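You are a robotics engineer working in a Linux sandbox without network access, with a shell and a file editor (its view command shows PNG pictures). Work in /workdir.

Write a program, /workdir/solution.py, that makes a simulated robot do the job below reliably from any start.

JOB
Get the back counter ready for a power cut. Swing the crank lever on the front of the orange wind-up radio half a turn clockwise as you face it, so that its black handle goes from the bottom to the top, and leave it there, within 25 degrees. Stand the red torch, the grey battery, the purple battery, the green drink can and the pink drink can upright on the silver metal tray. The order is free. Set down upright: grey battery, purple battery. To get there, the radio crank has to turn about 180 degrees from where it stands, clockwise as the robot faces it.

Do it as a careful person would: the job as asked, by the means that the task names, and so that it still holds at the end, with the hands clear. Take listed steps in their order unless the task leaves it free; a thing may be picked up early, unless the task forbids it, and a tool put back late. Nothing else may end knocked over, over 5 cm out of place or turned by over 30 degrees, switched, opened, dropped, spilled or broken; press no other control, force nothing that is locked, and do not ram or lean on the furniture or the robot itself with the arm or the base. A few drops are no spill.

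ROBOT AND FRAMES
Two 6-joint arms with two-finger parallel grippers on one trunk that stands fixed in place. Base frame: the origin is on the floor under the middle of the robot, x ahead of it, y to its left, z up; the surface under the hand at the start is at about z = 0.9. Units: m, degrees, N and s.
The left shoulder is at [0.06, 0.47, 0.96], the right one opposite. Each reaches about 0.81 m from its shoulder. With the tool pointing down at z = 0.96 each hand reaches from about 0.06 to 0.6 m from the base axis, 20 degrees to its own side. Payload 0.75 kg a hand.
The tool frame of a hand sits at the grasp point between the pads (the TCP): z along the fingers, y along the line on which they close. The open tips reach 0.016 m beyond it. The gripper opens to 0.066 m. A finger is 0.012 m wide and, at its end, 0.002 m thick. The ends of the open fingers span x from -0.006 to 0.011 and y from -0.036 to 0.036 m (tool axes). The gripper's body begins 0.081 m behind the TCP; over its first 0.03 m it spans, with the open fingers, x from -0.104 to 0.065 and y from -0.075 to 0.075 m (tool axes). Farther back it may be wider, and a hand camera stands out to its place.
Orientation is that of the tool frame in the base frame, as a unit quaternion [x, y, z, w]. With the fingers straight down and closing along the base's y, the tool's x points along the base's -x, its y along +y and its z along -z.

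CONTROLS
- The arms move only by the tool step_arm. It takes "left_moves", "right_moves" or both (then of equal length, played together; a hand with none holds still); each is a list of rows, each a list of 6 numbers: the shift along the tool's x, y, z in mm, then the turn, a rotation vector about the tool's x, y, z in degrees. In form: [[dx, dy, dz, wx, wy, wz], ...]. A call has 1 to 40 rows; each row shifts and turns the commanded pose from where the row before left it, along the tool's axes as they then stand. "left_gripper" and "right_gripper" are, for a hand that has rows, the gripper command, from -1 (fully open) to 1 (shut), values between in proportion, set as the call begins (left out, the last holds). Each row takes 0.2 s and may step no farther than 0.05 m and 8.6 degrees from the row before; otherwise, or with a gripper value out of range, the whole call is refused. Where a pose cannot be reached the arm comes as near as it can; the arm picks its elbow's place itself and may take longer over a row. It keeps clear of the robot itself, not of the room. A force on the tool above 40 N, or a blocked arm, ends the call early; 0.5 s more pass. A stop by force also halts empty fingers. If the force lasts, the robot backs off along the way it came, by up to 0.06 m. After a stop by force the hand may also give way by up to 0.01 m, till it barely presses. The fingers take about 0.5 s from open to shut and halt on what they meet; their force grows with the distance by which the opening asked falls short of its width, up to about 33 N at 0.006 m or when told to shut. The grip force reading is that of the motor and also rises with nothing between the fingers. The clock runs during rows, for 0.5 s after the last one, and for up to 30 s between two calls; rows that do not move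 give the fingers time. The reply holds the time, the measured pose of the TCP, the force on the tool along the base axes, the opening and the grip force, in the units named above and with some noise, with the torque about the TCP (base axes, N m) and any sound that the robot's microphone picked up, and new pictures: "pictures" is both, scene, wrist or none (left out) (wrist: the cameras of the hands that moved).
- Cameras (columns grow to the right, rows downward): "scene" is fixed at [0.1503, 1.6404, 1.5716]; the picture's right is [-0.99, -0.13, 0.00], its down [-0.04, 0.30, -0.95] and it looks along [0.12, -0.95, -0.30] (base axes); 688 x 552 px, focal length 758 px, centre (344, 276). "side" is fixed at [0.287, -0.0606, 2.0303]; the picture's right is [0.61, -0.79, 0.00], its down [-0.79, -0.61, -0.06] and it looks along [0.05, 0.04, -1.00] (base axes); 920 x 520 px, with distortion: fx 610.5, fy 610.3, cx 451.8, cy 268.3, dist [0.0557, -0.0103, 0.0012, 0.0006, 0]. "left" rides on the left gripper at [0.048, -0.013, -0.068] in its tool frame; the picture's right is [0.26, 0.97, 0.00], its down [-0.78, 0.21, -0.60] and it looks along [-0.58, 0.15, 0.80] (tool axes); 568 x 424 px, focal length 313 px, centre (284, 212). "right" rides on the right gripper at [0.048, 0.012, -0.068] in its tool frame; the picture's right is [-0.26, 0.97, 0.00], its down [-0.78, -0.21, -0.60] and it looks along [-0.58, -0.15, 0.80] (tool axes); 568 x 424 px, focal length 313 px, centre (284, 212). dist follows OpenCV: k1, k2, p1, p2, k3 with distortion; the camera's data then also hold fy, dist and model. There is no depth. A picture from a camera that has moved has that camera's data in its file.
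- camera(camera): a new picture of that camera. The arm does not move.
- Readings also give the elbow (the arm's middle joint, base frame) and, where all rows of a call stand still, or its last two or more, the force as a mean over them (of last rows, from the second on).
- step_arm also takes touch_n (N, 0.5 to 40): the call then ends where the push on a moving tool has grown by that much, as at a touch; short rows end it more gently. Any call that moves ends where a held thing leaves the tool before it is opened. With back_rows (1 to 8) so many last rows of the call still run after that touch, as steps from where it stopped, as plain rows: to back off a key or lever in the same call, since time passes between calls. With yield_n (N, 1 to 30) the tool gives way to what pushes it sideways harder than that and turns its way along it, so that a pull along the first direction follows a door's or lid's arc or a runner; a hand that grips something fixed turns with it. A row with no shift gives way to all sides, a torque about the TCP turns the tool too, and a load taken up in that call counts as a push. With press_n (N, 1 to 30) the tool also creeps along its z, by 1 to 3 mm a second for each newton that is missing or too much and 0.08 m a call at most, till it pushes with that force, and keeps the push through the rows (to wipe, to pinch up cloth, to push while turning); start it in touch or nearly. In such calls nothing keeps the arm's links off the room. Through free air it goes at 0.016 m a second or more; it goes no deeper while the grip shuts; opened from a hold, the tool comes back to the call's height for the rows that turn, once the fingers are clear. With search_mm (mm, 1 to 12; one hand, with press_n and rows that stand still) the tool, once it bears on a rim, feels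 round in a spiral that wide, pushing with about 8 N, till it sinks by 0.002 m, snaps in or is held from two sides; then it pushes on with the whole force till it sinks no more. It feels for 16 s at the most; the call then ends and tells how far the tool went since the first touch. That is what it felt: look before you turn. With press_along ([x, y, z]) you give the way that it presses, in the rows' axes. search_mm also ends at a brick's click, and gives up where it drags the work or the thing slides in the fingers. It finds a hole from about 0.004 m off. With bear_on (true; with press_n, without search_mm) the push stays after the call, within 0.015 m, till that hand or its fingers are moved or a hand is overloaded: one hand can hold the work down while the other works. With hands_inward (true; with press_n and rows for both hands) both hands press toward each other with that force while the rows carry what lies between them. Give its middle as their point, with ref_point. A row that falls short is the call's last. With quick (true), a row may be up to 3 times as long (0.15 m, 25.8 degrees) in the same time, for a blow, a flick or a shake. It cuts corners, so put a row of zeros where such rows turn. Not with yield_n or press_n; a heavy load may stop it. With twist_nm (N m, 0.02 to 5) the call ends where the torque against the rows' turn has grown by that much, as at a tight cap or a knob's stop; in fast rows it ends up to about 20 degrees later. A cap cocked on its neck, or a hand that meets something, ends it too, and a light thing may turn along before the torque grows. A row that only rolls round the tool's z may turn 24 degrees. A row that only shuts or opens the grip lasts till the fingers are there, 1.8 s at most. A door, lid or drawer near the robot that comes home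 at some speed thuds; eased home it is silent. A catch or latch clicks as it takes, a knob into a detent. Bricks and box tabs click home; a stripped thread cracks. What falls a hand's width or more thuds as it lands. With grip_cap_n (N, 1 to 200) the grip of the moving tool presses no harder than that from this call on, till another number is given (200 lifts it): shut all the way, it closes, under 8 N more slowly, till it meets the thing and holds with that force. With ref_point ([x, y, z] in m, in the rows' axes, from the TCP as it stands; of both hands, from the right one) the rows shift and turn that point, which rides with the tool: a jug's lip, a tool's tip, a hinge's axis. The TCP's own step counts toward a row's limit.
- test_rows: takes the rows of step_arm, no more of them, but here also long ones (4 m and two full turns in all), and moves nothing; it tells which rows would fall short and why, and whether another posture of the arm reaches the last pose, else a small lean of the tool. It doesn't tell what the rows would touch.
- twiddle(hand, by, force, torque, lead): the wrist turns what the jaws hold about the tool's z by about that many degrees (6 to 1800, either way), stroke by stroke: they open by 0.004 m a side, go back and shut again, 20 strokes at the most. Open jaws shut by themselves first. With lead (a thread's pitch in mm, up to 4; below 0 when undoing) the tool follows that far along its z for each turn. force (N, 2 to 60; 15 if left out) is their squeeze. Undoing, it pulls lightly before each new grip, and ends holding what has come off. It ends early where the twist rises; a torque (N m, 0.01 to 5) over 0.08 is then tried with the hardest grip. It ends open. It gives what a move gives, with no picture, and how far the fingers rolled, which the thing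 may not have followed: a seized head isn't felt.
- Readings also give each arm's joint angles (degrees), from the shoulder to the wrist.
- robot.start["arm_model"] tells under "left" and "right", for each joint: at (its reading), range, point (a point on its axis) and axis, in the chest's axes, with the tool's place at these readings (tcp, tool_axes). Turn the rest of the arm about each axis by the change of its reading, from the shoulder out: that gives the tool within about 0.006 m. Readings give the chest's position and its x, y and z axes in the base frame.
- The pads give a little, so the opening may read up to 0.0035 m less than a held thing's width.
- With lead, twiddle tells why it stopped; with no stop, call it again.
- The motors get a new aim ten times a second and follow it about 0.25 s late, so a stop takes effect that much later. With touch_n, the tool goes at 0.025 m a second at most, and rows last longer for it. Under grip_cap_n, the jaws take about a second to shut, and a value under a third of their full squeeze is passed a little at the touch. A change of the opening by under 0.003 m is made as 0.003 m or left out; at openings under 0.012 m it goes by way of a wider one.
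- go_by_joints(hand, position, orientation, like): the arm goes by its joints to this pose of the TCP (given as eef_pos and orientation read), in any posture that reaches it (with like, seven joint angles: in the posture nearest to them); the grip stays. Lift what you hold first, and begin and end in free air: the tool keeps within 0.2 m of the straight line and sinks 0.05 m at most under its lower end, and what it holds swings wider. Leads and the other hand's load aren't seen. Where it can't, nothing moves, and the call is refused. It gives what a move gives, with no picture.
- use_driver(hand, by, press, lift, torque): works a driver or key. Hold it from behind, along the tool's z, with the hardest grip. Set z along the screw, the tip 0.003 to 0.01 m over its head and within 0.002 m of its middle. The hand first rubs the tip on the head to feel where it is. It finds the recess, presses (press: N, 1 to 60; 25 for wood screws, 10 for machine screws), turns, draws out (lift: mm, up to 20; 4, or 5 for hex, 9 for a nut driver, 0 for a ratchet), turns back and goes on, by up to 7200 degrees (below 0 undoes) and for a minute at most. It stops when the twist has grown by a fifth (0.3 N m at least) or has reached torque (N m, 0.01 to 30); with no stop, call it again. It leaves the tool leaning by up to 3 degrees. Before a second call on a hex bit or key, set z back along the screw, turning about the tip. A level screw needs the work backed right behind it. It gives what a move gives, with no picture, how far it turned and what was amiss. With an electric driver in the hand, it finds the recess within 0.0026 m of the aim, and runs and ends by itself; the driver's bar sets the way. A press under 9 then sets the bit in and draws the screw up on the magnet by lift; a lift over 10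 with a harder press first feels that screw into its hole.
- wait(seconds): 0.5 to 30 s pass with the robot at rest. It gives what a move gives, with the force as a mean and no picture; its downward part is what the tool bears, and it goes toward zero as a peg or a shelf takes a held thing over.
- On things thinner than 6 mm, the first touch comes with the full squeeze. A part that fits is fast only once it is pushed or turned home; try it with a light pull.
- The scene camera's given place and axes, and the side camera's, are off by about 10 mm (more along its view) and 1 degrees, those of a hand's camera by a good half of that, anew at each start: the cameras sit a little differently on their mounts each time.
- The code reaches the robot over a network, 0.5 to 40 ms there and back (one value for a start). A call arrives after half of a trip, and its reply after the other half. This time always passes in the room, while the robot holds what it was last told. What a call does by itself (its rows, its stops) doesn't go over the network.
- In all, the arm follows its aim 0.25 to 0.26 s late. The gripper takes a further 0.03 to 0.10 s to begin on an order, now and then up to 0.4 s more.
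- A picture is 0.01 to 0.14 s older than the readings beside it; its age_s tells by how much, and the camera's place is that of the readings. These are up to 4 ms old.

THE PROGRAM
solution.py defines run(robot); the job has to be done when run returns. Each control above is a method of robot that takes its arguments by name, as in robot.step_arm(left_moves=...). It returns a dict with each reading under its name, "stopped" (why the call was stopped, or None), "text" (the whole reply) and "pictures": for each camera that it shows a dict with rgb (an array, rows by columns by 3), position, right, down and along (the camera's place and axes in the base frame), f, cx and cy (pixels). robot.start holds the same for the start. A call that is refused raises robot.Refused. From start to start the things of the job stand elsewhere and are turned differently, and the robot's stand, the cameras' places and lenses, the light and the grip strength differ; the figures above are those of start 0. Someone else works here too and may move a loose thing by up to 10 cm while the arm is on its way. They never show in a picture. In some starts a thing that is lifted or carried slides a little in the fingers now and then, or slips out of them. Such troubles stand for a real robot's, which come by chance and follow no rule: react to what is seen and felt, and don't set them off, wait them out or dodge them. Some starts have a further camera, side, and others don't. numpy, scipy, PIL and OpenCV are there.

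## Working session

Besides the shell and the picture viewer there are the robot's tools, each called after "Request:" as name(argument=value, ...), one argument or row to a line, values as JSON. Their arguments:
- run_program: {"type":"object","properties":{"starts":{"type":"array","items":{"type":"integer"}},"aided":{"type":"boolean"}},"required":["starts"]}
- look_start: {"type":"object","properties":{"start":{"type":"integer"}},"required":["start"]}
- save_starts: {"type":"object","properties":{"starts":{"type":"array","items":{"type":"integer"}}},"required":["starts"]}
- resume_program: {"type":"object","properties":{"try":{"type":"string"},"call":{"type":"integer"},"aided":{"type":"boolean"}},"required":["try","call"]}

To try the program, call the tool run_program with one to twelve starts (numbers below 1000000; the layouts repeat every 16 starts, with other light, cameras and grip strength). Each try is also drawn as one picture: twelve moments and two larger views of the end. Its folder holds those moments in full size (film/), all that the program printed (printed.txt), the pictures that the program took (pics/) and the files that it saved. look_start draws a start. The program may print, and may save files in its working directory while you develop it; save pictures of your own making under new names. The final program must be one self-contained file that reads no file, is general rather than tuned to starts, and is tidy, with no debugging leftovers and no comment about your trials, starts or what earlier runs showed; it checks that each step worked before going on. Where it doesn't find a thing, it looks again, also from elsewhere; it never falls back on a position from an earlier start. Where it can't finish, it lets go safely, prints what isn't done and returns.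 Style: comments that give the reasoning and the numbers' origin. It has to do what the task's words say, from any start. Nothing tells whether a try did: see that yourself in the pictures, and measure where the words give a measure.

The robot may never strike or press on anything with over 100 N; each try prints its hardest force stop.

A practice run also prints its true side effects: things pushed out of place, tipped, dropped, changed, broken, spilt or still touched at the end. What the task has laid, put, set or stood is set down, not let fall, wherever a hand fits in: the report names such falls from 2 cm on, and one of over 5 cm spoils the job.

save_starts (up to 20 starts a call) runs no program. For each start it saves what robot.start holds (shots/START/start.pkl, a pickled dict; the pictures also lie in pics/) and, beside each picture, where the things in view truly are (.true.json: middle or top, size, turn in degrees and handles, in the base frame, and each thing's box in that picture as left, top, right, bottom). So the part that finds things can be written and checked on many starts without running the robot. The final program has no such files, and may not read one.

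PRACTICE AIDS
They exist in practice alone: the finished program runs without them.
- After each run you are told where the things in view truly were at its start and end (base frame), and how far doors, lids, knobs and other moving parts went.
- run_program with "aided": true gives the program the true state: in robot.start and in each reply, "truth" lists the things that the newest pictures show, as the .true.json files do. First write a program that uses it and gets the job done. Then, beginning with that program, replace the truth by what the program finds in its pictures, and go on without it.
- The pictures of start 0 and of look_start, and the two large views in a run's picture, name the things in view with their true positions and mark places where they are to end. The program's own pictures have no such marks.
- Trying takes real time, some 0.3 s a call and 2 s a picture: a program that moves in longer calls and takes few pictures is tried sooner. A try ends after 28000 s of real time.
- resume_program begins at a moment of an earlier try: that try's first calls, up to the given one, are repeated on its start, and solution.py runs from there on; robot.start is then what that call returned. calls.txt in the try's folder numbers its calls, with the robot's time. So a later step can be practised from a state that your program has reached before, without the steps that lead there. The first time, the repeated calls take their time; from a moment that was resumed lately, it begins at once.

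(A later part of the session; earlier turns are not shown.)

```bash
cd /workdir && cat src/50_reach* src/60_scene*
```

```text
# ---------------------------------------------------------------- reach and clearance

SAG = 0.008     # how far under its aim a moving hand may well be


def risk(gap):
    """Cost of a gap: 1 at a touch, and falling by e with each usual error of the hand's place."""
    return np.exp(np.minimum(-gap / 0.008, 6))


def arm_shape(hand, poses):
    """Elbow and wrist for tool poses, and how much reach is left (m; a joint's degree counts 2 mm)."""
    x, y, z = np.moveaxis(tool_axes(poses * [1, 1, 1, 1, 1, 0]), -1, 0)
    wrist = poses[..., :3] - WRIST_TO_TCP * z
    span, (elbow, angles) = wrist - SHOULDER[hand], elbow_for(hand, wrist)
    length, forearm, side = np.linalg.norm(span, axis=-1), unit(wrist - elbow), unit(np.cross(UP, span))
    bend = np.degrees(np.arccos(np.clip((forearm * z).sum(-1), -1, 1)))
    swivel = np.degrees(np.arctan2((z * side).sum(-1), (z * np.cross(side, forearm)).sum(-1)))
    roll = np.degrees(np.arctan2((forearm * y).sum(-1), -(forearm * x).sum(-1))) + poses[..., 5]
    # The wrist also keeps away from being straight, where it would have to flip over.
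    degrees = np.min([81 - np.degrees(angles[..., 0]), 126 - bend, bend - 5, 125 - abs(swivel), 175 - abs(roll)], 0)
    # Near a straight elbow, its friction reads as a force that can stop the arm in free air.
    short = UPPER_ARM + FOREARM - 0.002 - length
    spare = np.min([2 * short, 0.6 * short, span[..., 0] - 0.03, length - 0.15, 0.002 * degrees], 0)
    return elbow, wrist, spare


def stretch(hand, poses):
    """From the shoulder to the wrist."""
    return np.linalg.norm(backed(poses, WRIST_TO_TCP)[..., :3] - SHOULDER[hand], axis=-1)


def braced(hand, pose, force, lead=(0, 0)):
    """The (point, axes) to command so that the tool, held at a pose, pushes with a force. The joints
    give way like springs; their N m a radian are fitted to the lag that the readings show. The
    shoulder and the elbow are sent further by their `lead`."""
    point, axes = pose[:3], tool_axes(pose)
    elbow, wrist, _ = arm_shape(hand, pose)
    shoulder, (forearm, hinge, _) = SHOULDER[hand], wrist_joints(hand, point, axes).T
    side = unit(np.cross(UP, wrist - shoulder))
    for joint, axis, stiffness, extra in ((wrist, hinge, 60, 0), (wrist, forearm, 60, 0), (elbow, side, 250, lead[1]),
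                                          (shoulder, side, 190, lead[0]), (shoulder, UP, 210, 0)):
        give = turn(axis * (np.cross(pose[:3] - joint, force) @ axis / stiffness + extra))
        point, axes = joint + give @ (point - joint), give @ axes
    return point, axes


def hand_balls(hand, width):
    """Balls (x, y, z, radius in the tool frame) that cover the fingers, the body and the camera."""
    finger = [(0.002, 0.002, 0.009, 0.006), (0.001, 0.005, -0.005, 0.01), (0, 0.008, -0.022, 0.015),
              (0, 0.015, -0.042, 0.021), (0, 0.02, -0.065, 0.025)]
    body = [(-0.008, 0.055, -0.1, 0.024), (0.016, 0.055, -0.1, 0.022), (0, 0.025, -0.105, 0.03)]
    return np.array([(x, s * (width / 2 + y), z, r) for x, y, z, r in finger for s in (1, -1)]
                    + [(x, s * y, z, r) for x, y, z, r in body for s in (1, -1)]
                    + [(0.053, 0.013 * INWARD[hand], -0.076, 0.016), (0.042, 0.013 * INWARD[hand], -0.1, 0.016),
                       (-0.082, 0, -0.103, 0.03), (-0.065, 0, -0.12, 0.028), (-0.035, 0, -0.13, 0.025),
                       (0, 0, -0.135, 0.035), (0, 0, -0.165, 0.035), (0, 0, -0.2, 0.035)])


def prism(middle, half=(0, 0), radius=0.0, bottom=0.0, top=TOP, yaw=0.0):
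    """An upright obstacle: a rectangle grown by a radius."""
    return (float(middle[0]), float(middle[1]), yaw, *half, radius, bottom, top)


def level_gap(obstacle, x, y):
    """Level distance from places to a prism's outline."""
    middle_x, middle_y, yaw, half_x, half_y, radius = np.float32(obstacle[:6])
    u, v = x - middle_x, y - middle_y
    if half_x or half_y:
        u, v = (np.maximum(abs(u * np.cos(yaw) + v * np.sin(yaw)) - half_x, 0),
                np.maximum(abs(v * np.cos(yaw) - u * np.sin(yaw)) - half_y, 0))
    return np.sqrt(u * u + v * v) - radius


class Sweep:
    """The room that an arm takes at many poses."""

    def __init__(self, hand, poses, balls):
        tcp, axes = poses[..., :3], tool_axes(poses)
        elbow, wrist, self.spare = arm_shape(hand, poses)
        forearm = wrist[..., None, :] + np.linspace(0.15, 1, 7)[:, None] * (elbow - wrist)[..., None, :]
        centres = np.concatenate([tcp[..., None, :] + balls[:, :3] @ np.swapaxes(axes, -1, -2), forearm], -2)
        self.x, self.y, self.z = np.ascontiguousarray(np.moveaxis(centres, -1, 0), np.float32)
        self.radii = np.float32(np.r_[balls[:, 3], np.full(7, 0.035)])

    def gap(self, obstacle):
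        """Least distance to a prism, for each pose."""
        bottom, top = np.float32(obstacle[6:])
        level, over = level_gap(obstacle, self.x, self.y), np.maximum(self.z - top, bottom - self.z)
        outside = np.sqrt(np.maximum(level, 0) ** 2 + np.maximum(over, 0) ** 2)
        return (outside + np.minimum(np.maximum(level, over), 0) - self.radii).min(-1)

    def cost(self, obstacles):
        return risk(self.spare) + sum(risk(self.gap(obstacle)) for obstacle in obstacles)


def to_polar(hand, poses):
    """Poses as (radius, bearing, z, azimuth less bearing, lean, roll) about the arm's shoulder.
    Straight lines in these numbers are what the arm does most easily."""
    span = poses[..., :3] - SHOULDER[hand]
    polar = poses.copy()
    polar[..., 0], polar[..., 1] = np.hypot(span[..., 0], span[..., 1]), heading(span)
    polar[..., 3] -= polar[..., 1]
    return polar


def from_polar(hand, polar):
    poses, bearing = np.array(polar, float), np.radians(np.asarray(polar)[..., 1])
    poses[..., 3] += poses[..., 1]
    poses[..., :2] = SHOULDER[hand][:2] + poses[..., :1] * np.stack([np.cos(bearing), np.sin(bearing)], -1)
    return poses


def within_reach(hand, poses):
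    """The poses, each nudged as little as will do to be one that the arm reaches."""
    polar, nudges = to_polar(hand, poses), np.r_[np.eye(6), -np.eye(6)] * [0.002, 0, 0, 0.5, 0.5, 1]
    for _ in range(80):
        short = arm_shape(hand, from_polar(hand, polar))[2] < 0
        if not short.any():
            break
        polar[short] += nudges[arm_shape(hand, from_polar(hand, polar[short, None] + nudges))[2].argmax(1)]
    return from_polar(hand, polar)


def find_route(hand, start, goal, balls, obstacles, edge=None):
    """Poses from start to goal by way of two free corners. For a load, the counter's edge is given:
    it stays behind that and low where it can, so that it comes to no harm if it slips."""
    ends = to_polar(hand, np.array([start, goal]))
    metres = np.array([1, np.radians(ends[:, 0].mean()), 1, 0.002, 0.002, 0.001])

    def routes(rows, count):
        corners = ends[0] + np.array([[0], [0.2], [0.8], [1]]) * (ends[1] - ends[0]) + np.zeros((len(rows), 1, 1))
        corners[:, 1:3, :5] += rows.reshape(-1, 2, 5) / metres[:5]
        corners[..., 2] = np.maximum(corners[..., 2], ends[:, 2].min())
        legs = corners[:, :3, None] + np.linspace(0, 1, count + 1)[1:, None] * np.diff(corners, axis=1)[:, :, None]
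        lengths = np.linalg.norm(np.diff(corners, axis=1) * metres, axis=-1)
        return from_polar(hand, legs.reshape(len(rows), -1, 6)), np.repeat(lengths / count, count, 1)

    def score(rows):
        poses, steps = routes(rows, 9)
        cost = Sweep(hand, shifted(poses, -SAG * UP), balls).cost(obstacles)
        if edge is not None:
            cost += 0.25 * ramp(poses[..., 2] - ends[:, 2].max(), 0, 0.04) + 0.4 * ramp(poses[..., 0] - edge, 0.07, 0)
        return -cost.max(1) - ((cost + 0.02) * steps).sum(1) / 0.05

    spread = np.tile([0.04, 0.04, 0.03, 0.02, 0.01], 2)
    searches = [maximise(score, np.tile([inward, 0, up, 0, 0], 2), spread, 8, 64)
                for inward, up in ((0, 0), (-0.04, 0.1))]
    row = max([(score(np.zeros((1, 10)))[0] + 0.05, np.zeros(10)), *searches], key=lambda result: result[0])[1]
    return routes(row[None], 9)[0][0]

# ---------------------------------------------------------------- what is known of the counter

class Thing:
    """One of the five things: where it is believed to be, how far that may be off, and its axis
    from the foot to the top."""

    def __init__(self, name, place, error, axis=UP):
        self.name, self.solid, self.place, self.error, self.axis = name, LOOKS[name][0], place, error, axis
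        self.lost = False

    def top(self):
        return 2 * middle_of(self.solid, self.place, self.axis)[2] - TOP

    def prism(self, margin=0.0):
        half = (self.solid.height / 2 - 0.6 * self.solid.radius, 0) if lies(self.axis) else (0, 0)
        return prism(self.place, half, self.solid.radius + 0.5 * self.error + margin, top=self.top() + margin / 2,
                     yaw=float(np.radians(heading(self.axis))))

    def patch(self, view):
        """The outline of the part of a picture that it may take up."""
        ends = middle_of(self.solid, self.place, self.axis) + np.array([[-0.5], [0.5]]) * self.solid.height * self.axis
        around = unit(np.cross(self.axis, [[1, 0, 1], [1, 1, 1], [0, 1, 1], [-1, 1, 1]]))
        corners = ends[:, None] + (self.solid.radius + self.error) * np.r_[around, -around]
        return cv2.convexHull(np.int32(np.clip(view.project(corners.reshape(-1, 3)), -2000, 2000)))


class Scene:
    """What is known of the counter, kept up to date from every picture."""

    def __init__(self):
        self.things, self.boxes = {}, {}
        self.tray = self.pivot = None
        self.pivot_error, self.angle = 0.03, 0.0
        self.failed = defaultdict(list)     # for each step, the grasps that didn't work

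    def from_tray(self, local):
        spots = self.tray[0] + 1j * self.tray[1] + np.exp(1j * self.tray[2]) * (local[..., 0] + 1j * local[..., 1])
        return np.stack([spots.real, spots.imag, TOP + 0 * spots.real], -1)

    def to_tray(self, place):
        local = (place[0] - self.tray[0] + 1j * (place[1] - self.tray[1])) * np.exp(-1j * self.tray[2])
        return np.array([local.real, local.imag])

    def tray_outline(self):
        return prism(self.tray, TRAY_FLOOR + 0.015, yaw=self.tray[2])

    def edge(self):
        """The counter's front edge; the radio is bolted down 0.435 behind it."""
        return self.pivot[0] - 0.435

    def prisms(self):
        return {name: thing.prism() for name, thing in self.things.items()}

    def obstacles(self, held=None):
        """What a route keeps off. A hand on its way is less sure of its place than one that has
        looked and settled, and a touch is enough to topple a thing, so these get a wide berth."""
        return [*self.fixtures(), *(thing.prism(0.02) for thing in self.things.values() if thing.name != held)]

    def fixtures(self, crank=True):
        """Everything but the five things. The counter's height is known better than any seen place,
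        so it is given a few millimetres low, which weighs its gap accordingly."""
        x, y, _ = self.pivot
        found = [prism((x + 0.1, 0), (0.53, 2), top=TOP - 0.006),
                 prism((x + 0.3, 0), (0.1, 2), top=3),                                  # wall
                 prism((x + 0.2, y + 0.7), (0.1, 0.4), bottom=1.15, top=3),             # key cabinet
                 prism((x + 0.044, y + 0.035), (0.044, 0.105), top=1.085),              # radio
                 prism((x + 0.08, y + 0.035), (0.01, 0.105), top=1.22),                 # its aerial
                 prism((x - 0.012, y + 0.11), radius=0.018, bottom=1.02, top=1.05)]     # its power switch
        if crank:
            side = CRANK_RADIUS * crank_arm(self.angle)[1] / 2
            found.append(prism((x - 0.04, y + side), (0.04, 0.012 + abs(side)), top=PIVOT_HEIGHT + 0.062))
        for name, pose in self.boxes.items():
            _, length, width, height = BOXES[name]
            found.append(prism(pose, (length / 2, width / 2), radius=0.015, top=TOP + height, yaw=pose[2]))
        for local, half in (((0.187, 0), (0.008, 0.13)), ((0, 0.127), (0.19, 0.008))):
            rims = self.from_tray(np.outer([1, -1], local))
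            found += [prism(middle, half, top=TOP + 0.016, yaw=self.tray[2]) for middle in rims]
        return found

    def missing(self, name):
        return name not in self.things or self.things[name].lost

    def on_tray(self, name):
        if self.missing(name) or lies(self.things[name].axis):
            return False
        thing = self.things[name]
        return bool((abs(self.to_tray(thing.place)) < TRAY_FLOOR - thing.solid.radius + 0.008).all())

    def plausible(self, sighting):
        """A fair match, not a part of the radio, and no farther off than someone may have moved it."""
        name, (x, y, _) = sighting.name, sighting.place - self.pivot
        return (sighting.score > 0.62 and sighting.enough and sighting.range < 0.7
                and not (x > -0.03 and abs(y - 0.035) < 0.15 + x)
                and (self.missing(name) or level_distance(sighting.place, self.things[name].place) < 0.15))

    def sightings(self, view):
        """The best reading of one picture: no thing twice, and no two things in one patch of it.
        Only a thing that has gone missing is looked for lying down."""
        rated = []
        for name in LOOKS:
            seeds, thing = standing_seeds(view, name), self.things.get(name)
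            if thing and view.shows(at_height(thing.place, 0.2 * TOP + 0.8 * thing.top())):
                rated.append((0.1, fit_thing(view, name, thing.place, thing.axis, thing.error + 0.005)))
            if thing and (thing.lost or lies(thing.axis)):
                seeds += lying_seeds(view, name, thing)
            rated += [(0.0, fit_thing(view, name, *seed)) for seed in seeds]
        kept = []
        for _, sighting in sorted(rated, key=lambda entry: -entry[0] - entry[1].score):
            if self.plausible(sighting) and not any(
                    other.name == sighting.name or sighting.overlap(other) > 0.55
                    or level_distance(other.place, sighting.place) < 0.03 for other in kept):
                kept.append(sighting)
        return kept

    def see_things(self, views):
        """Take in what some pictures show of the five things. Gives the nearest sighting of each."""
        def support(group):     # rims, tags and half-hidden things can pass for one that lies
            return sum((s.score - (0.7 if lies(s.axis) else 0.5)) / s.error for s in group)

        found, nearest = [sighting for view in views for sighting in self.sightings(view)], {}
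        for name in LOOKS:
            own = [sighting for sighting in found if sighting.name == name]
            groups = [[b for b in own if b.agrees(a)] for a in own if a.clear or not self.missing(name)]
            group = max(groups, key=support, default=None)
            if not group:
                continue
            best = min(group, key=lambda sighting: sighting.error)
            place = np.average([s.place for s in group], 0, [s.error ** -2 for s in group])
            if not self.missing(name) and best.agrees(self.things[name]):
                thing = self.things[name]
                place = np.average([place, thing.place], 0, [best.error ** -2, thing.error ** -2])
                error = min(best.error, thing.error)
            elif any(sighting.clear for sighting in group) and (best.sure or self.missing(name)):
                error = best.error      # a new place needs more proof than a known one
            else:
                continue
            self.things[name], nearest[name] = Thing(name, place, error, best.axis if lies(best.axis) else UP), best
            for sighting in group:
                if sighting.score > 0.85 and sighting.seen > 0.55 and not lies(sighting.axis):
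                    sighting.view.bias.learn(sighting.view, np.cross(sighting.axis, UP)[:2])
        return nearest

    def find_tray(self, views):
        """Where some pictures show the tray, and whether that is clearly not where it was."""
        views = [view.align().without([thing.patch(view) for thing in self.things.values()]) for view in views]
        (here, _), (there, pose) = (fit_box(views, "tray", self.tray, within) for within in (0.012, 0.12))
        return pose, there > here + 0.12 * len(views) and level_distance(pose, self.tray) > 0.03

    def see_radio(self, view):
        """Take in the radio if the picture shows it clearly."""
        sighting = RadioSighting(view, self.pivot, self.pivot_error + 0.005)
        if sighting.score < 0.42:
            return None
        if sighting.score > 0.5:
            view.bias.learn(view, sighting.tilt)
        if sighting.error < self.pivot_error + 0.002:
            self.pivot, self.pivot_error = sighting.place, sighting.error
        self.angle = sighting.angle
        return sighting
```

```bash
cd /workdir && cat src/70_plan* src/80_arm*
```

```text
# ---------------------------------------------------------------- order, grasps and spots

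# How far from its foot a thing is held, its width there, the opening on the way in and its weight.
# Upright, each is held above its middle, so it hangs straight, and far enough below its top to stay
# in the pads if it slides a little. Lying, it is held close to its middle, so it doesn't swing.
Grip = namedtuple("Grip", "height width opening weight")
GRIPS = {CAN: Grip(0.095, 0.058, OPEN, 3.0), TORCH: Grip(0.135, 0.053, OPEN, 1.0), CELL: Grip(0.04, 0.033, 0.054, 1.2)}
LYING_GRIPS = {CAN: GRIPS[CAN]._replace(height=0.08), TORCH: GRIPS[TORCH]._replace(height=0.072, width=0.033),
               CELL: GRIPS[CELL]._replace(height=0.036)}
LEANS = np.array([25, 35, 45, 55, 62])[:, None, None]       # angles between the fingers and a thing's axis
SWINGS = np.arange(-45, 46, 15)                             # azimuths of the hand, from straight out
KNOB_OPENING = 0.052
KNOB_HOLD = 0.004       # the handle is held this far beyond the TCP, which spares that much reach
CARRY_HEIGHT = 0.035    # clears the tray's rim of 0.018 though the thing slides a little in the pads
TRAY_FLOOR = np.array([0.18, 0.12])     # half the length and width inside the rim
CRANK = "crank"
Step = namedtuple("Step", "name hand cost take put")


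def grip_for(thing):
    return (LYING_GRIPS if lies(thing.axis) else GRIPS)[thing.solid]


def above(grasp, top):
    """Straight over a grasp, with the fingertips a centimetre higher than the thing's top."""
    return shifted(grasp, UP * (top + 0.026 - grasp[..., 2:3]))


def lookout(grasp, top, lying):
    """Drawn back from `above` till most of the thing is in sight. The camera sees no more steeply
    down than the fingers point, so a tall thing and a big lean need more room."""
    axes = tool_axes(grasp)
    if lying:
        return shifted(above(grasp, top), 0.03 * axes[..., 0] * [1, 1, 0] - 0.05 * axes[..., 2])
    back = np.clip(1.1 * (top - TOP) * np.tan(np.radians(grasp[..., 4:5])) - 0.1, 0.045, 0.1)
    return shifted(above(grasp, top), 0.005 * UP - back * unit(axes[..., 2] * [1, 1, 0]))


def stages(grasps, top, lying):
    return [grasps, above(grasps, top), lookout(grasps, top, lying)]


def hold_point(foot, axis, grip):
    """Where the TCP goes. On a lying thing it stays a little high, so the tips clear the counter."""
    point = foot + axis * grip.height
    return at_height(point, max(point[2], TOP + 0.022))


def upright_grasps(hand, places, grip):
    points = at_height(places, TOP + grip.height)[:, None]
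    return make_poses(points, heading(points - SHOULDER[hand]) + SWINGS, LEANS)


def lying_grasps(hand, thing, leans):
    """What the upright grasps become when the thing lies, with the hand more or less above it."""
    solid, axis, leans = thing.solid, thing.axis, np.radians(leans)[..., None]
    point = hold_point(middle_of(solid, thing.place, axis) - axis * solid.height / 2, axis, grip_for(thing))
    aside, spin = unit(np.cross(UP, axis)), np.radians(np.tile(np.arange(-30, 31, 10), 2))[:, None]
    toward = np.cos(spin) * np.cross(aside, axis) + np.sin(spin) * aside
    x, z = -np.cos(leans) * toward - np.sin(leans) * axis, np.sin(leans) * toward - np.cos(leans) * axis
    # A hand that points back toward the robot is given as leaning backward, not as turned round.
    bearing = heading(point - SHOULDER[hand])
    outward = np.where(abs(wrapped(heading(z) - bearing)) > 90, -1, 1)
    poses = make_poses(point, bearing + wrapped(heading(outward[..., None] * z) - bearing),
                       outward * np.degrees(np.arccos(-z[..., 2])))
    poses[..., 5] = heading((x[..., None] * tool_axes(poses)).sum(-2)) % 360 - np.repeat([0, 360], len(spin) // 2)
    return poses


def tried(poses, failed):
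    """The cost of being close to grasps that have failed."""
    return sum(0.4 * np.exp(-(((poses - pose)[..., 3:] / 12) ** 2).sum(-1)) for pose in failed)


def strained(hand, poses):
    """The cost of taking up a load far out. With the elbow bent by less than 50 degrees, the joints'
    friction and the load together read as the 40 N that stop the arm."""
    return 2.5 * ramp(stretch(hand, poses), 0.54, 0.575)


class Ways:
    """Poses that a hand could use, each with the stages that lead to it, and what they cost."""

    def __init__(self, hand, stages, width, fixed, extra):
        self.poses, self.known = stages[0], {}
        self.sweep = Sweep(hand, np.array(stages), hand_balls(hand, width))
        self.base = extra + risk(self.sweep.spare.min(0)) + sum(map(self.near, fixed))

    def near(self, obstacle):
        if obstacle not in self.known:
            self.known[obstacle] = risk(self.sweep.gap(obstacle).min(0))
        return self.known[obstacle]

    def cost(self, obstacles):
        return self.base + sum(map(self.near, obstacles))


class Carry:
    """The ways for one hand to stand one thing on the tray. The hand leans there by the angle at
    which it took hold of the thing's axis, so the thing comes down upright."""

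    def __init__(self, scene, thing, hand):
        self.thing, self.hand = thing, hand
        solid, grip, lying, fixed = thing.solid, grip_for(thing), lies(thing.axis), scene.fixtures()
        awkward = 0.03 * (SWINGS / 45) ** 2 + 0.03 * ((LEANS - 42) / 20) ** 2
        takes = lying_grasps(hand, thing, LEANS) if lying else upright_grasps(hand, thing.place[None], grip)
        self.take = Ways(hand, stages(takes, thing.top(), lying), grip.opening, fixed,
                         tried(takes, scene.failed[thing.name]) + strained(hand, takes) + (0 if lying else awkward))
        local = np.mgrid[-0.125:0.126:0.03125, -0.066:0.067:0.033].reshape(2, -1).T
        self.spots = scene.from_tray(local)
        rim = risk(TRAY_FLOOR - abs(local) - solid.radius - 0.008).sum(1)
        way, puts = thing.place - self.spots, upright_grasps(hand, self.spots, grip)
        arrival = shifted(puts, (0.06 * unit(way) + CARRY_HEIGHT * UP)[:, None])
        self.put = Ways(hand, [*stages(puts, TOP + solid.height, False), arrival], grip.opening, fixed,
                        awkward + (rim + 0.3 * np.linalg.norm(way, axis=1))[:, None])
        self.room, self.axis, self.known = solid.radius + 0.012, UP, {}

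    def crowding(self, other):
        """For each spot, the cost of another thing that stands close to it or in the way to it."""
        if other not in self.known:
            start, ends = (to_polar(self.hand, make_poses(x, 0, 0)) for x in (self.thing.place, self.spots))
            way = from_polar(self.hand, start + np.linspace(0.15, 0.8, 9)[:, None, None] * (ends - start))
            self.known[other] = (risk(level_gap(other, *self.spots.T[:2]) - self.room)
                                 + 0.25 * ramp(level_gap(other, way[..., 0], way[..., 1]).min(0), 0.07, 0.02))
        return self.known[other]

    def choices(self, others):
        """(step, what stands there afterwards) for the best few spots."""
        take, put = self.take.cost(others)[:, 0], self.put.cost(others)
        total = take.min(1)[:, None] + put.min(2) + sum(map(self.crowding, others))
        for spot in np.argsort(total.min(0))[:20]:
            k = total[:, spot].argmin()
            step = Step(self.thing.name, self.hand, total[k, spot], self.take.poses[k, 0, take[k].argmin()],
                        self.put.poses[k, spot, put[k, spot].argmin()])
            yield step, Thing(self.thing.name, self.spots[spot], 0.01, self.axis).prism()


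class Fetch(Carry):
    """A thing that lies far out, with its top away from the robot, can't be taken from that end.
    It is first brought, as it lies, close to a shoulder, where the hand can point backward too."""

    def __init__(self, scene, thing, hand):
        self.thing, self.hand = thing, hand
        grip, fixed = grip_for(thing), scene.fixtures()
        takes = lying_grasps(hand, thing, np.array([75, 100, 115, 125, 135, 142])[:, None, None]).reshape(-1, 1, 1, 6)
        takes = takes[np.argsort(-arm_shape(hand, takes)[2].ravel())[:30]]
        self.take = Ways(hand, stages(takes, thing.top(), True), grip.opening, fixed,
                         tried(takes, scene.failed[thing.name]) + strained(hand, takes))
        polar = np.mgrid[0.3:0.43:0.04, -10:61:7].reshape(2, -1).T * [1, INWARD[hand]]
        self.spots = from_polar(hand, np.c_[polar, np.full(len(polar), TOP), np.zeros((len(polar), 3))])[:, :3]
        puts = make_poses(at_height(self.spots, takes[0, 0, 0, 2])[:, None], polar[:, 1:] + SWINGS[1::2],
                          takes[..., 4], takes[..., 5])
        self.room, self.axis, self.known = thing.solid.height / 2 + 0.03, thing.axis, {}
        tight = (risk(self.spots[:, 0] - scene.edge() - 0.09)
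                 + risk(level_gap(scene.tray_outline(), *self.spots.T[:2]) - self.room + 0.02))
        self.put = Ways(hand, stages(puts, thing.top(), True), grip.opening, fixed,
                        (1.5 + tight + 0.3 * np.linalg.norm(thing.place - self.spots, axis=1))[:, None])


def crank_poses(handle, angle, azimuth, lean, skew):
    """Poses at the handle. It doesn't spin on its lever, so the hand has to roll along with it or
    it would roll out of the pads. With no skew, a pad faces the way that the handle goes."""
    poses, lever = make_poses(handle, azimuth, lean), angle + skew
    x, y, _ = np.moveaxis((crank_arm(lever)[..., None] * tool_axes(poses)).sum(-2), -1, 0)
    poses[..., 5] = lever + wrapped(np.degrees(np.arctan2(y, x)) - lever)
    return backed(poses, KNOB_HOLD)


def crank_lookout(pose):
    """Drawn back from the handle and upright, where the camera sees it with the radio's panels."""
    return backed(make_poses(pose[..., :3], pose[..., 3], np.minimum(pose[..., 4], 58)), 0.075)


class Stroke:
    """How one hand turns the crank through a part of its half turn.

    Far out, the shoulder's friction alone reads as 30 N, close to the force that stops the arm. So
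    the shoulder stays where it is as far as it can, and the wrist swings the hand."""

    def __init__(self, scene, hand, start, end):
        self.hand, self.angles, self.failed = hand, np.linspace(start, end, 5), scene.failed[CRANK]
        self.handles = scene.pivot + handle_offset(self.angles[:, None])
        # Wherever the tray's rim truly runs, the camera under the hand should stay above it.
        self.fixed = [*scene.fixtures(crank=False), prism(scene.pivot - [0.31, 0, 0], (0.2, 0.3), top=TOP + 0.014)]
        things = list(scene.prisms().values())
        seeds = [[INWARD[hand] * azimuth, 60, skew] * 2 for azimuth in (5, 30) for skew in (0, -180)]
        _, self.row = max((maximise(lambda rows: -self.ways(rows).cost(things), seed, [10, 7, 15] * 2, 12, 64)
                           for seed in seeds), key=lambda result: result[0])

    def poses(self, rows, handle, angle):
        """Poses for rows that hold azimuth, lean and skew at the stroke's start and at its end."""
        share = np.clip((angle - self.angles[0]) / (self.angles[-1] - self.angles[0]), -0.3, 1.2)
        return crank_poses(handle, angle, *(rows[..., k] + share * (rows[..., k + 3] - rows[..., k]) for k in range(3)))

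    def pose(self, handle, angle):
        return self.poses(self.row, handle, angle)

    def ways(self, rows):
        poses = self.poses(rows, self.handles, self.angles[:, None])
        axes, (elbow, wrist, _) = tool_axes(poses), arm_shape(self.hand, poses)
        shoulder, lift = (abs(np.diff(joint[..., 2], axis=0)).sum(0) for joint in (elbow, wrist))
        slant = abs(axes[..., 0, 1]).max(0)     # of the pads against the handle's axis
        twist = abs((axes[1:, ..., 2] * axes[:-1, ..., 0]).sum(-1)).sum(0)      # of the pads on the handle
        skews = (rows[:, [2, 5]] + 90) % 180 - 90
        awkward = (0.5 * (stretch(self.hand, poses).max(0) / 0.58) ** 60 + 8 * shoulder + lift
                   + 0.1 * (slant / 0.35) ** 4 + 0.1 * twist ** 2
                   + 0.025 * ((skews / 30) ** 2).sum(1) + 0.04 * ((rows[:, 5] - rows[:, 2]) / 15) ** 2)
        return Ways(self.hand, [*poses, *backed(poses[[0, -1]], 0.05), crank_lookout(poses[0])], 0.032, self.fixed,
                    awkward + tried(poses[0], self.failed))


def strokes(scene, hand):
    """What is left of the half turn, in strokes short enough for the handle to stay in the pads."""
    ends = np.linspace(scene.angle, 180, 2 + int(abs(180 - scene.angle) / 52))
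    return (Stroke(scene, hand, start, end) for start, end in zip(ends, ends[1:]))


class Swing:
    """What it costs one hand to turn the crank to the top."""

    def __init__(self, scene, hand):
        self.hand, self.ways = hand, [stroke.ways(stroke.row[None]) for stroke in strokes(scene, hand)]

    def choices(self, others):
        yield Step(CRANK, self.hand, sum(ways.cost(others)[0] for ways in self.ways), None, None), None


def options_for(scene, name):
    """The hands' ways to do a step, without those that are far worse than the best. Fetching is a
    step more, and is rated so."""
    if name == CRANK:
        options = [Swing(scene, hand) for hand in HANDS]
    else:
        thing = scene.things[name]
        options = [kind(scene, thing, hand) for kind in (Carry, Fetch)[:1 + lies(thing.axis)] for hand in HANDS]
    placed = [other.prism() for other in scene.things.values() if other.name != name and scene.on_tray(other.name)]
    costs = [next(option.choices(placed))[0].cost for option in options]
    return [option for option, cost in zip(options, costs) if cost < min(costs) + 0.5]


def plan(scene, todo, firsts):
    """The cheapest order of the open steps that begins with one of `firsts`, with a hand, a grasp and
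    a spot for each: a beam search that keeps the best few beginnings for each set of finished steps."""
    options = {name: options_for(scene, name) for name in todo}
    beam = [(0.0, [], scene.prisms())]
    for _ in todo:
        grown = {}
        for cost, steps, stands in beam:
            done = {step.name for step in steps}
            for name in [name for name in todo if name not in done] if done else firsts:
                others = {other: stand for other, stand in stands.items() if other != name}
                for option in options[name]:
                    for step, stand in option.choices(list(others.values())):
                        after = {**others, name: stand} if stand else others
                        grown.setdefault(frozenset(done | {name}), []).append((cost + step.cost, steps + [step], after))
        beam = []
        for group in grown.values():
            group.sort(key=lambda entry: entry[0])
            distinct = {frozenset(entry[2].values()): entry for entry in reversed(group)}
            beam += sorted(distinct.values(), key=lambda entry: entry[0])[:15]
    return beam[0][1]

# ---------------------------------------------------------------- one arm

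# The shoulder and the elbow trail their command by a set angle whichever way they turn, and the
# shoulder also droops. Far out, that is 0.03 m between going up and going down. A little less than
# the measured friction is made up for, so that nothing overshoots. The droop is learnt as it goes.
FRICTION, USUAL_DROOP = np.radians([0.8, 0.32]), np.radians([0.5, 0.0])


class Setback(Exception):
    """A step didn't work out; the job looks again and plans anew."""


class Arm:
    """One arm.

    pose:     where its tool is meant to be.
    command:  what the robot was last told, as (point, axes); rows are relative to that.
    """

    def __init__(self, robot, hand):
        self.robot, self.hand, self.bias = robot, hand, Bias(hand)
        self.read(robot.start)
        self.command, self.slack, self.droop, self.weight = (self.tcp, self.axes), USUAL_DROOP, USUAL_DROOP, 0.0
        self.pose = make_poses(self.tcp, heading(-self.axes[:, 0]), 0)

    def read(self, reply):
        self.tcp = np.array(reply[self.hand + "_eef_pos"])
        self.axes = Rotation.from_quat(reply[self.hand + "_orientation"]).as_matrix()
        self.width, self.picture = reply[self.hand + "_width"], reply["pictures"].get(self.hand)
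        self.force, self.joints = np.array(reply[self.hand + "_ft_force"]), reply[self.hand + "_joint angles"]
        self.stopped = reply.get("stopped") or self.hand + " hand out of reach" in reply["text"] and "out of reach"
        self.pushing = None     # the arm's length and the force, while it is told to push

    def play(self, frames, rest=2, **options):
        """Command (point, axes) frames in turn, then stand still. Gives why it stopped, if it did."""
        rows, commands = [], [self.command]
        for point, axes in [*frames, *[frames[-1] if frames else self.command] * rest]:
            start, start_axes = commands[-1]
            spin = turn_vector(start_axes.T @ axes)
            count = 1 + int(max(np.linalg.norm(point - start) / 0.045, np.degrees(np.linalg.norm(spin)) / 8))
            for k in range(count):
                rows.append((np.r_[1000 * (point - start) @ commands[-1][1], np.degrees(spin)] / count).tolist())
                commands.append((start + (point - start) * (k + 1) / count, start_axes @ turn(spin * (k + 1) / count)))
        for k in range(0, len(rows), 40):
            try:
                self.read(self.robot.step_arm(**{self.hand + "_moves": rows[k:k + 40]}, **options))
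            except self.robot.Refused as why:
                return f"a move was refused: {why}"
            self.command = commands[min(k + 40, len(rows))]
            if stopped := self.stopped:
                self.reset()
                return stopped
        return None

    def by_joints(self, point, axes, like):
        try:
            self.read(self.robot.go_by_joints(hand=self.hand, position=point.tolist(), like=like,
                                              orientation=Rotation.from_matrix(axes).as_quat().tolist()))
        except self.robot.Refused as why:
            print(f"The {self.hand} arm didn't go by its joints: {why}")
            return False
        self.command, self.slack = (point, axes), self.droop
        return True

    def reset(self):
        """After a stop, or a pose out of reach, the robot changes its command without telling just
        how. Sending the arm to where it is makes the command known again."""
        self.command = self.tcp, self.axes
        self.by_joints(*self.command, self.joints)

    def unflip(self, pose):
        """A wrist that went through being straight is flipped over and soon meets its limits. If it
        is, the arm goes to a pose with the wrist bent the usual way."""
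        flipped = self.joints[5] < 0 or abs(self.joints[4]) > 150
        if flipped and self.by_joints(pose[:3], tool_axes(pose), [*self.joints[:4], 0, 100, 0]):
            self.pose = pose

    def follow(self, poses, speed=0.15, **options):
        """Go through poses at about a speed in m/s, easing in and out."""
        poses = np.vstack([self.pose, poses])
        legs = np.diff(poses, axis=0)
        rows = np.maximum(np.linalg.norm(legs[:, :3], axis=1) / (0.2 * speed), abs(legs[:, 3:]).sum(1) / (40 * speed))
        marks = np.r_[0, np.cumsum(rows + 1e-6)]
        pace = np.r_[0, np.cumsum(np.sin(np.linspace(0.25, np.pi - 0.25, 1 + int(1.3 * marks[-1]))) ** 0.5)]
        poses = np.array([np.interp(marks[-1] * pace / pace[-1], marks, column) for column in poses.T]).T
        poses = within_reach(self.hand, poses)
        frames, angles = [], elbow_for(self.hand, backed(poses, WRIST_TO_TCP)[:, :3])[1]
        for pose, change in zip(poses[1:], np.diff(angles, axis=0)):
            self.slack = np.clip(self.slack + 5 * change, -FRICTION, FRICTION)      # crosses over as a joint turns back
            frames.append(braced(self.hand, pose, self.weight * UP, self.slack - self.droop))
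        stopped = self.play(frames, **options)
        self.pose = poses[-1]
        if stopped:
            miss = (np.linalg.norm(poses[:, :3] - self.tcp, axis=1)
                    + 0.1 * np.linalg.norm(tool_axes(poses) - self.axes, axis=(1, 2)))
            self.pose = np.r_[self.tcp, poses[miss.argmin(), 3:]]
            raise Setback(stopped)

    def learn_droop(self):
        """After a move through free air: take in a part of how far the hand has ended too low."""
        sunk = (self.pose[2] - self.tcp[2]) / level_distance(self.tcp, SHOULDER[self.hand])
        self.droop = np.clip(self.droop + [0.25 * sunk, 0], 0, np.radians(2))

    def relax(self):
        """Stop pushing: be told to be where the hand is."""
        self.pose, self.slack = np.r_[self.tcp, self.pose[3:]], np.zeros(2)
        self.play([(self.tcp + self.droop[0] * level_distance(self.tcp, SHOULDER[self.hand]) * UP, self.axes)])

    def shift(self, shift, speed=0.06, **options):
        self.follow(shifted(self.pose, shift), speed, **options)

    def rise(self, height):
        """Straight up till the readings show a height."""
        for _ in range(4):
            if self.tcp[2] < height - 0.004:
                self.shift((height - self.tcp[2]) * UP, 0.05, rest=1)

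    def settle(self, point, tolerance):
        """Friction leaves the tool some millimetres off its aim, so the aim is moved by what is
        missing, till that is within a tolerance: ahead, to the side and up."""
        side = unit(self.axes[:, 1] * [1, 1, 0])
        frame = np.array([np.cross(side, UP), side, UP])
        for _ in range(7):
            missing = frame @ (point - self.tcp)
            if (abs(missing) <= tolerance).all():
                return
            self.shift(np.clip(0.8 * missing * (abs(missing) > 0.5 * np.array(tolerance)), -0.01, 0.01) @ frame, rest=1)

    def squared(self, pose, axis):
        """The pose, rolled so that the fingers truly close at right angles to an axis."""
        axes = tool_axes(pose)
        x, y, _ = axis @ turn(self.bias.tilt(pose[:3], axes)[0]) @ axes
        return pose + [0, 0, 0, 0, 0, np.clip(np.degrees(np.arctan(y / x)), -15, 15)]

    def fingers(self, opening, rest=4, **options):
        self.play([], rest, **{self.hand + "_gripper": 1 - 2 * opening / OPEN}, **options)

    def look(self):
        self.picture = None
        for _ in range(3):
            self.play([], 1, pictures="wrist")
            if self.picture:
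                return View(self.picture, (self.tcp, self.axes), self.width, self.bias)
        raise Setback(f"the {self.hand} camera gives no picture")

    def push(self, pose, force, **options):
        """Make for a pose against a force, which is built up by 6 N a row.

        Along its own length a stretched arm is stiff, some 20 N a millimetre. So the wrist is sent
        that way only so far that the whole reading stays under the 40 N that stop the arm; what is
        left over, the hand makes up by swinging."""
        def length_at(point, axes):
            return np.linalg.norm(point - WRIST_TO_TCP * axes[:, 2] - SHOULDER[self.hand])

        last_length, last_force = self.pushing or (length_at(*self.command), np.zeros(3))
        line = unit(arm_shape(self.hand, pose)[1] - SHOULDER[self.hand])
        wanted, *nudged = (length_at(pose[:3], tool_axes(pose + nudge)) for nudge in np.eye(6)[[0, 3, 4]])
        softness = (UPPER_ARM ** 2 - wanted ** 2 / 4) / 210
        along, room = line @ (force - last_force - self.force), 28 - 0.6 * np.linalg.norm(force)
        length = np.clip(wanted, last_length - softness * (along + room), last_length - softness * (along - room))
        slope = np.array(nudged) - wanted
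        pose = pose + np.r_[0, 0, 0, np.clip(slope * (length - wanted) / (slope @ slope + 0.0005 ** 2), -5, 5), 0]
        self.pose = shifted(pose, (length - length_at(pose[:3], tool_axes(pose))) * line)
        forces = np.linspace(last_force, force, 2 + int(np.linalg.norm(force - last_force) / 6))[1:]
        if not self.play([braced(self.hand, self.pose, force, -self.droop) for force in forces], 1, **options):
            self.pushing = length, force
```

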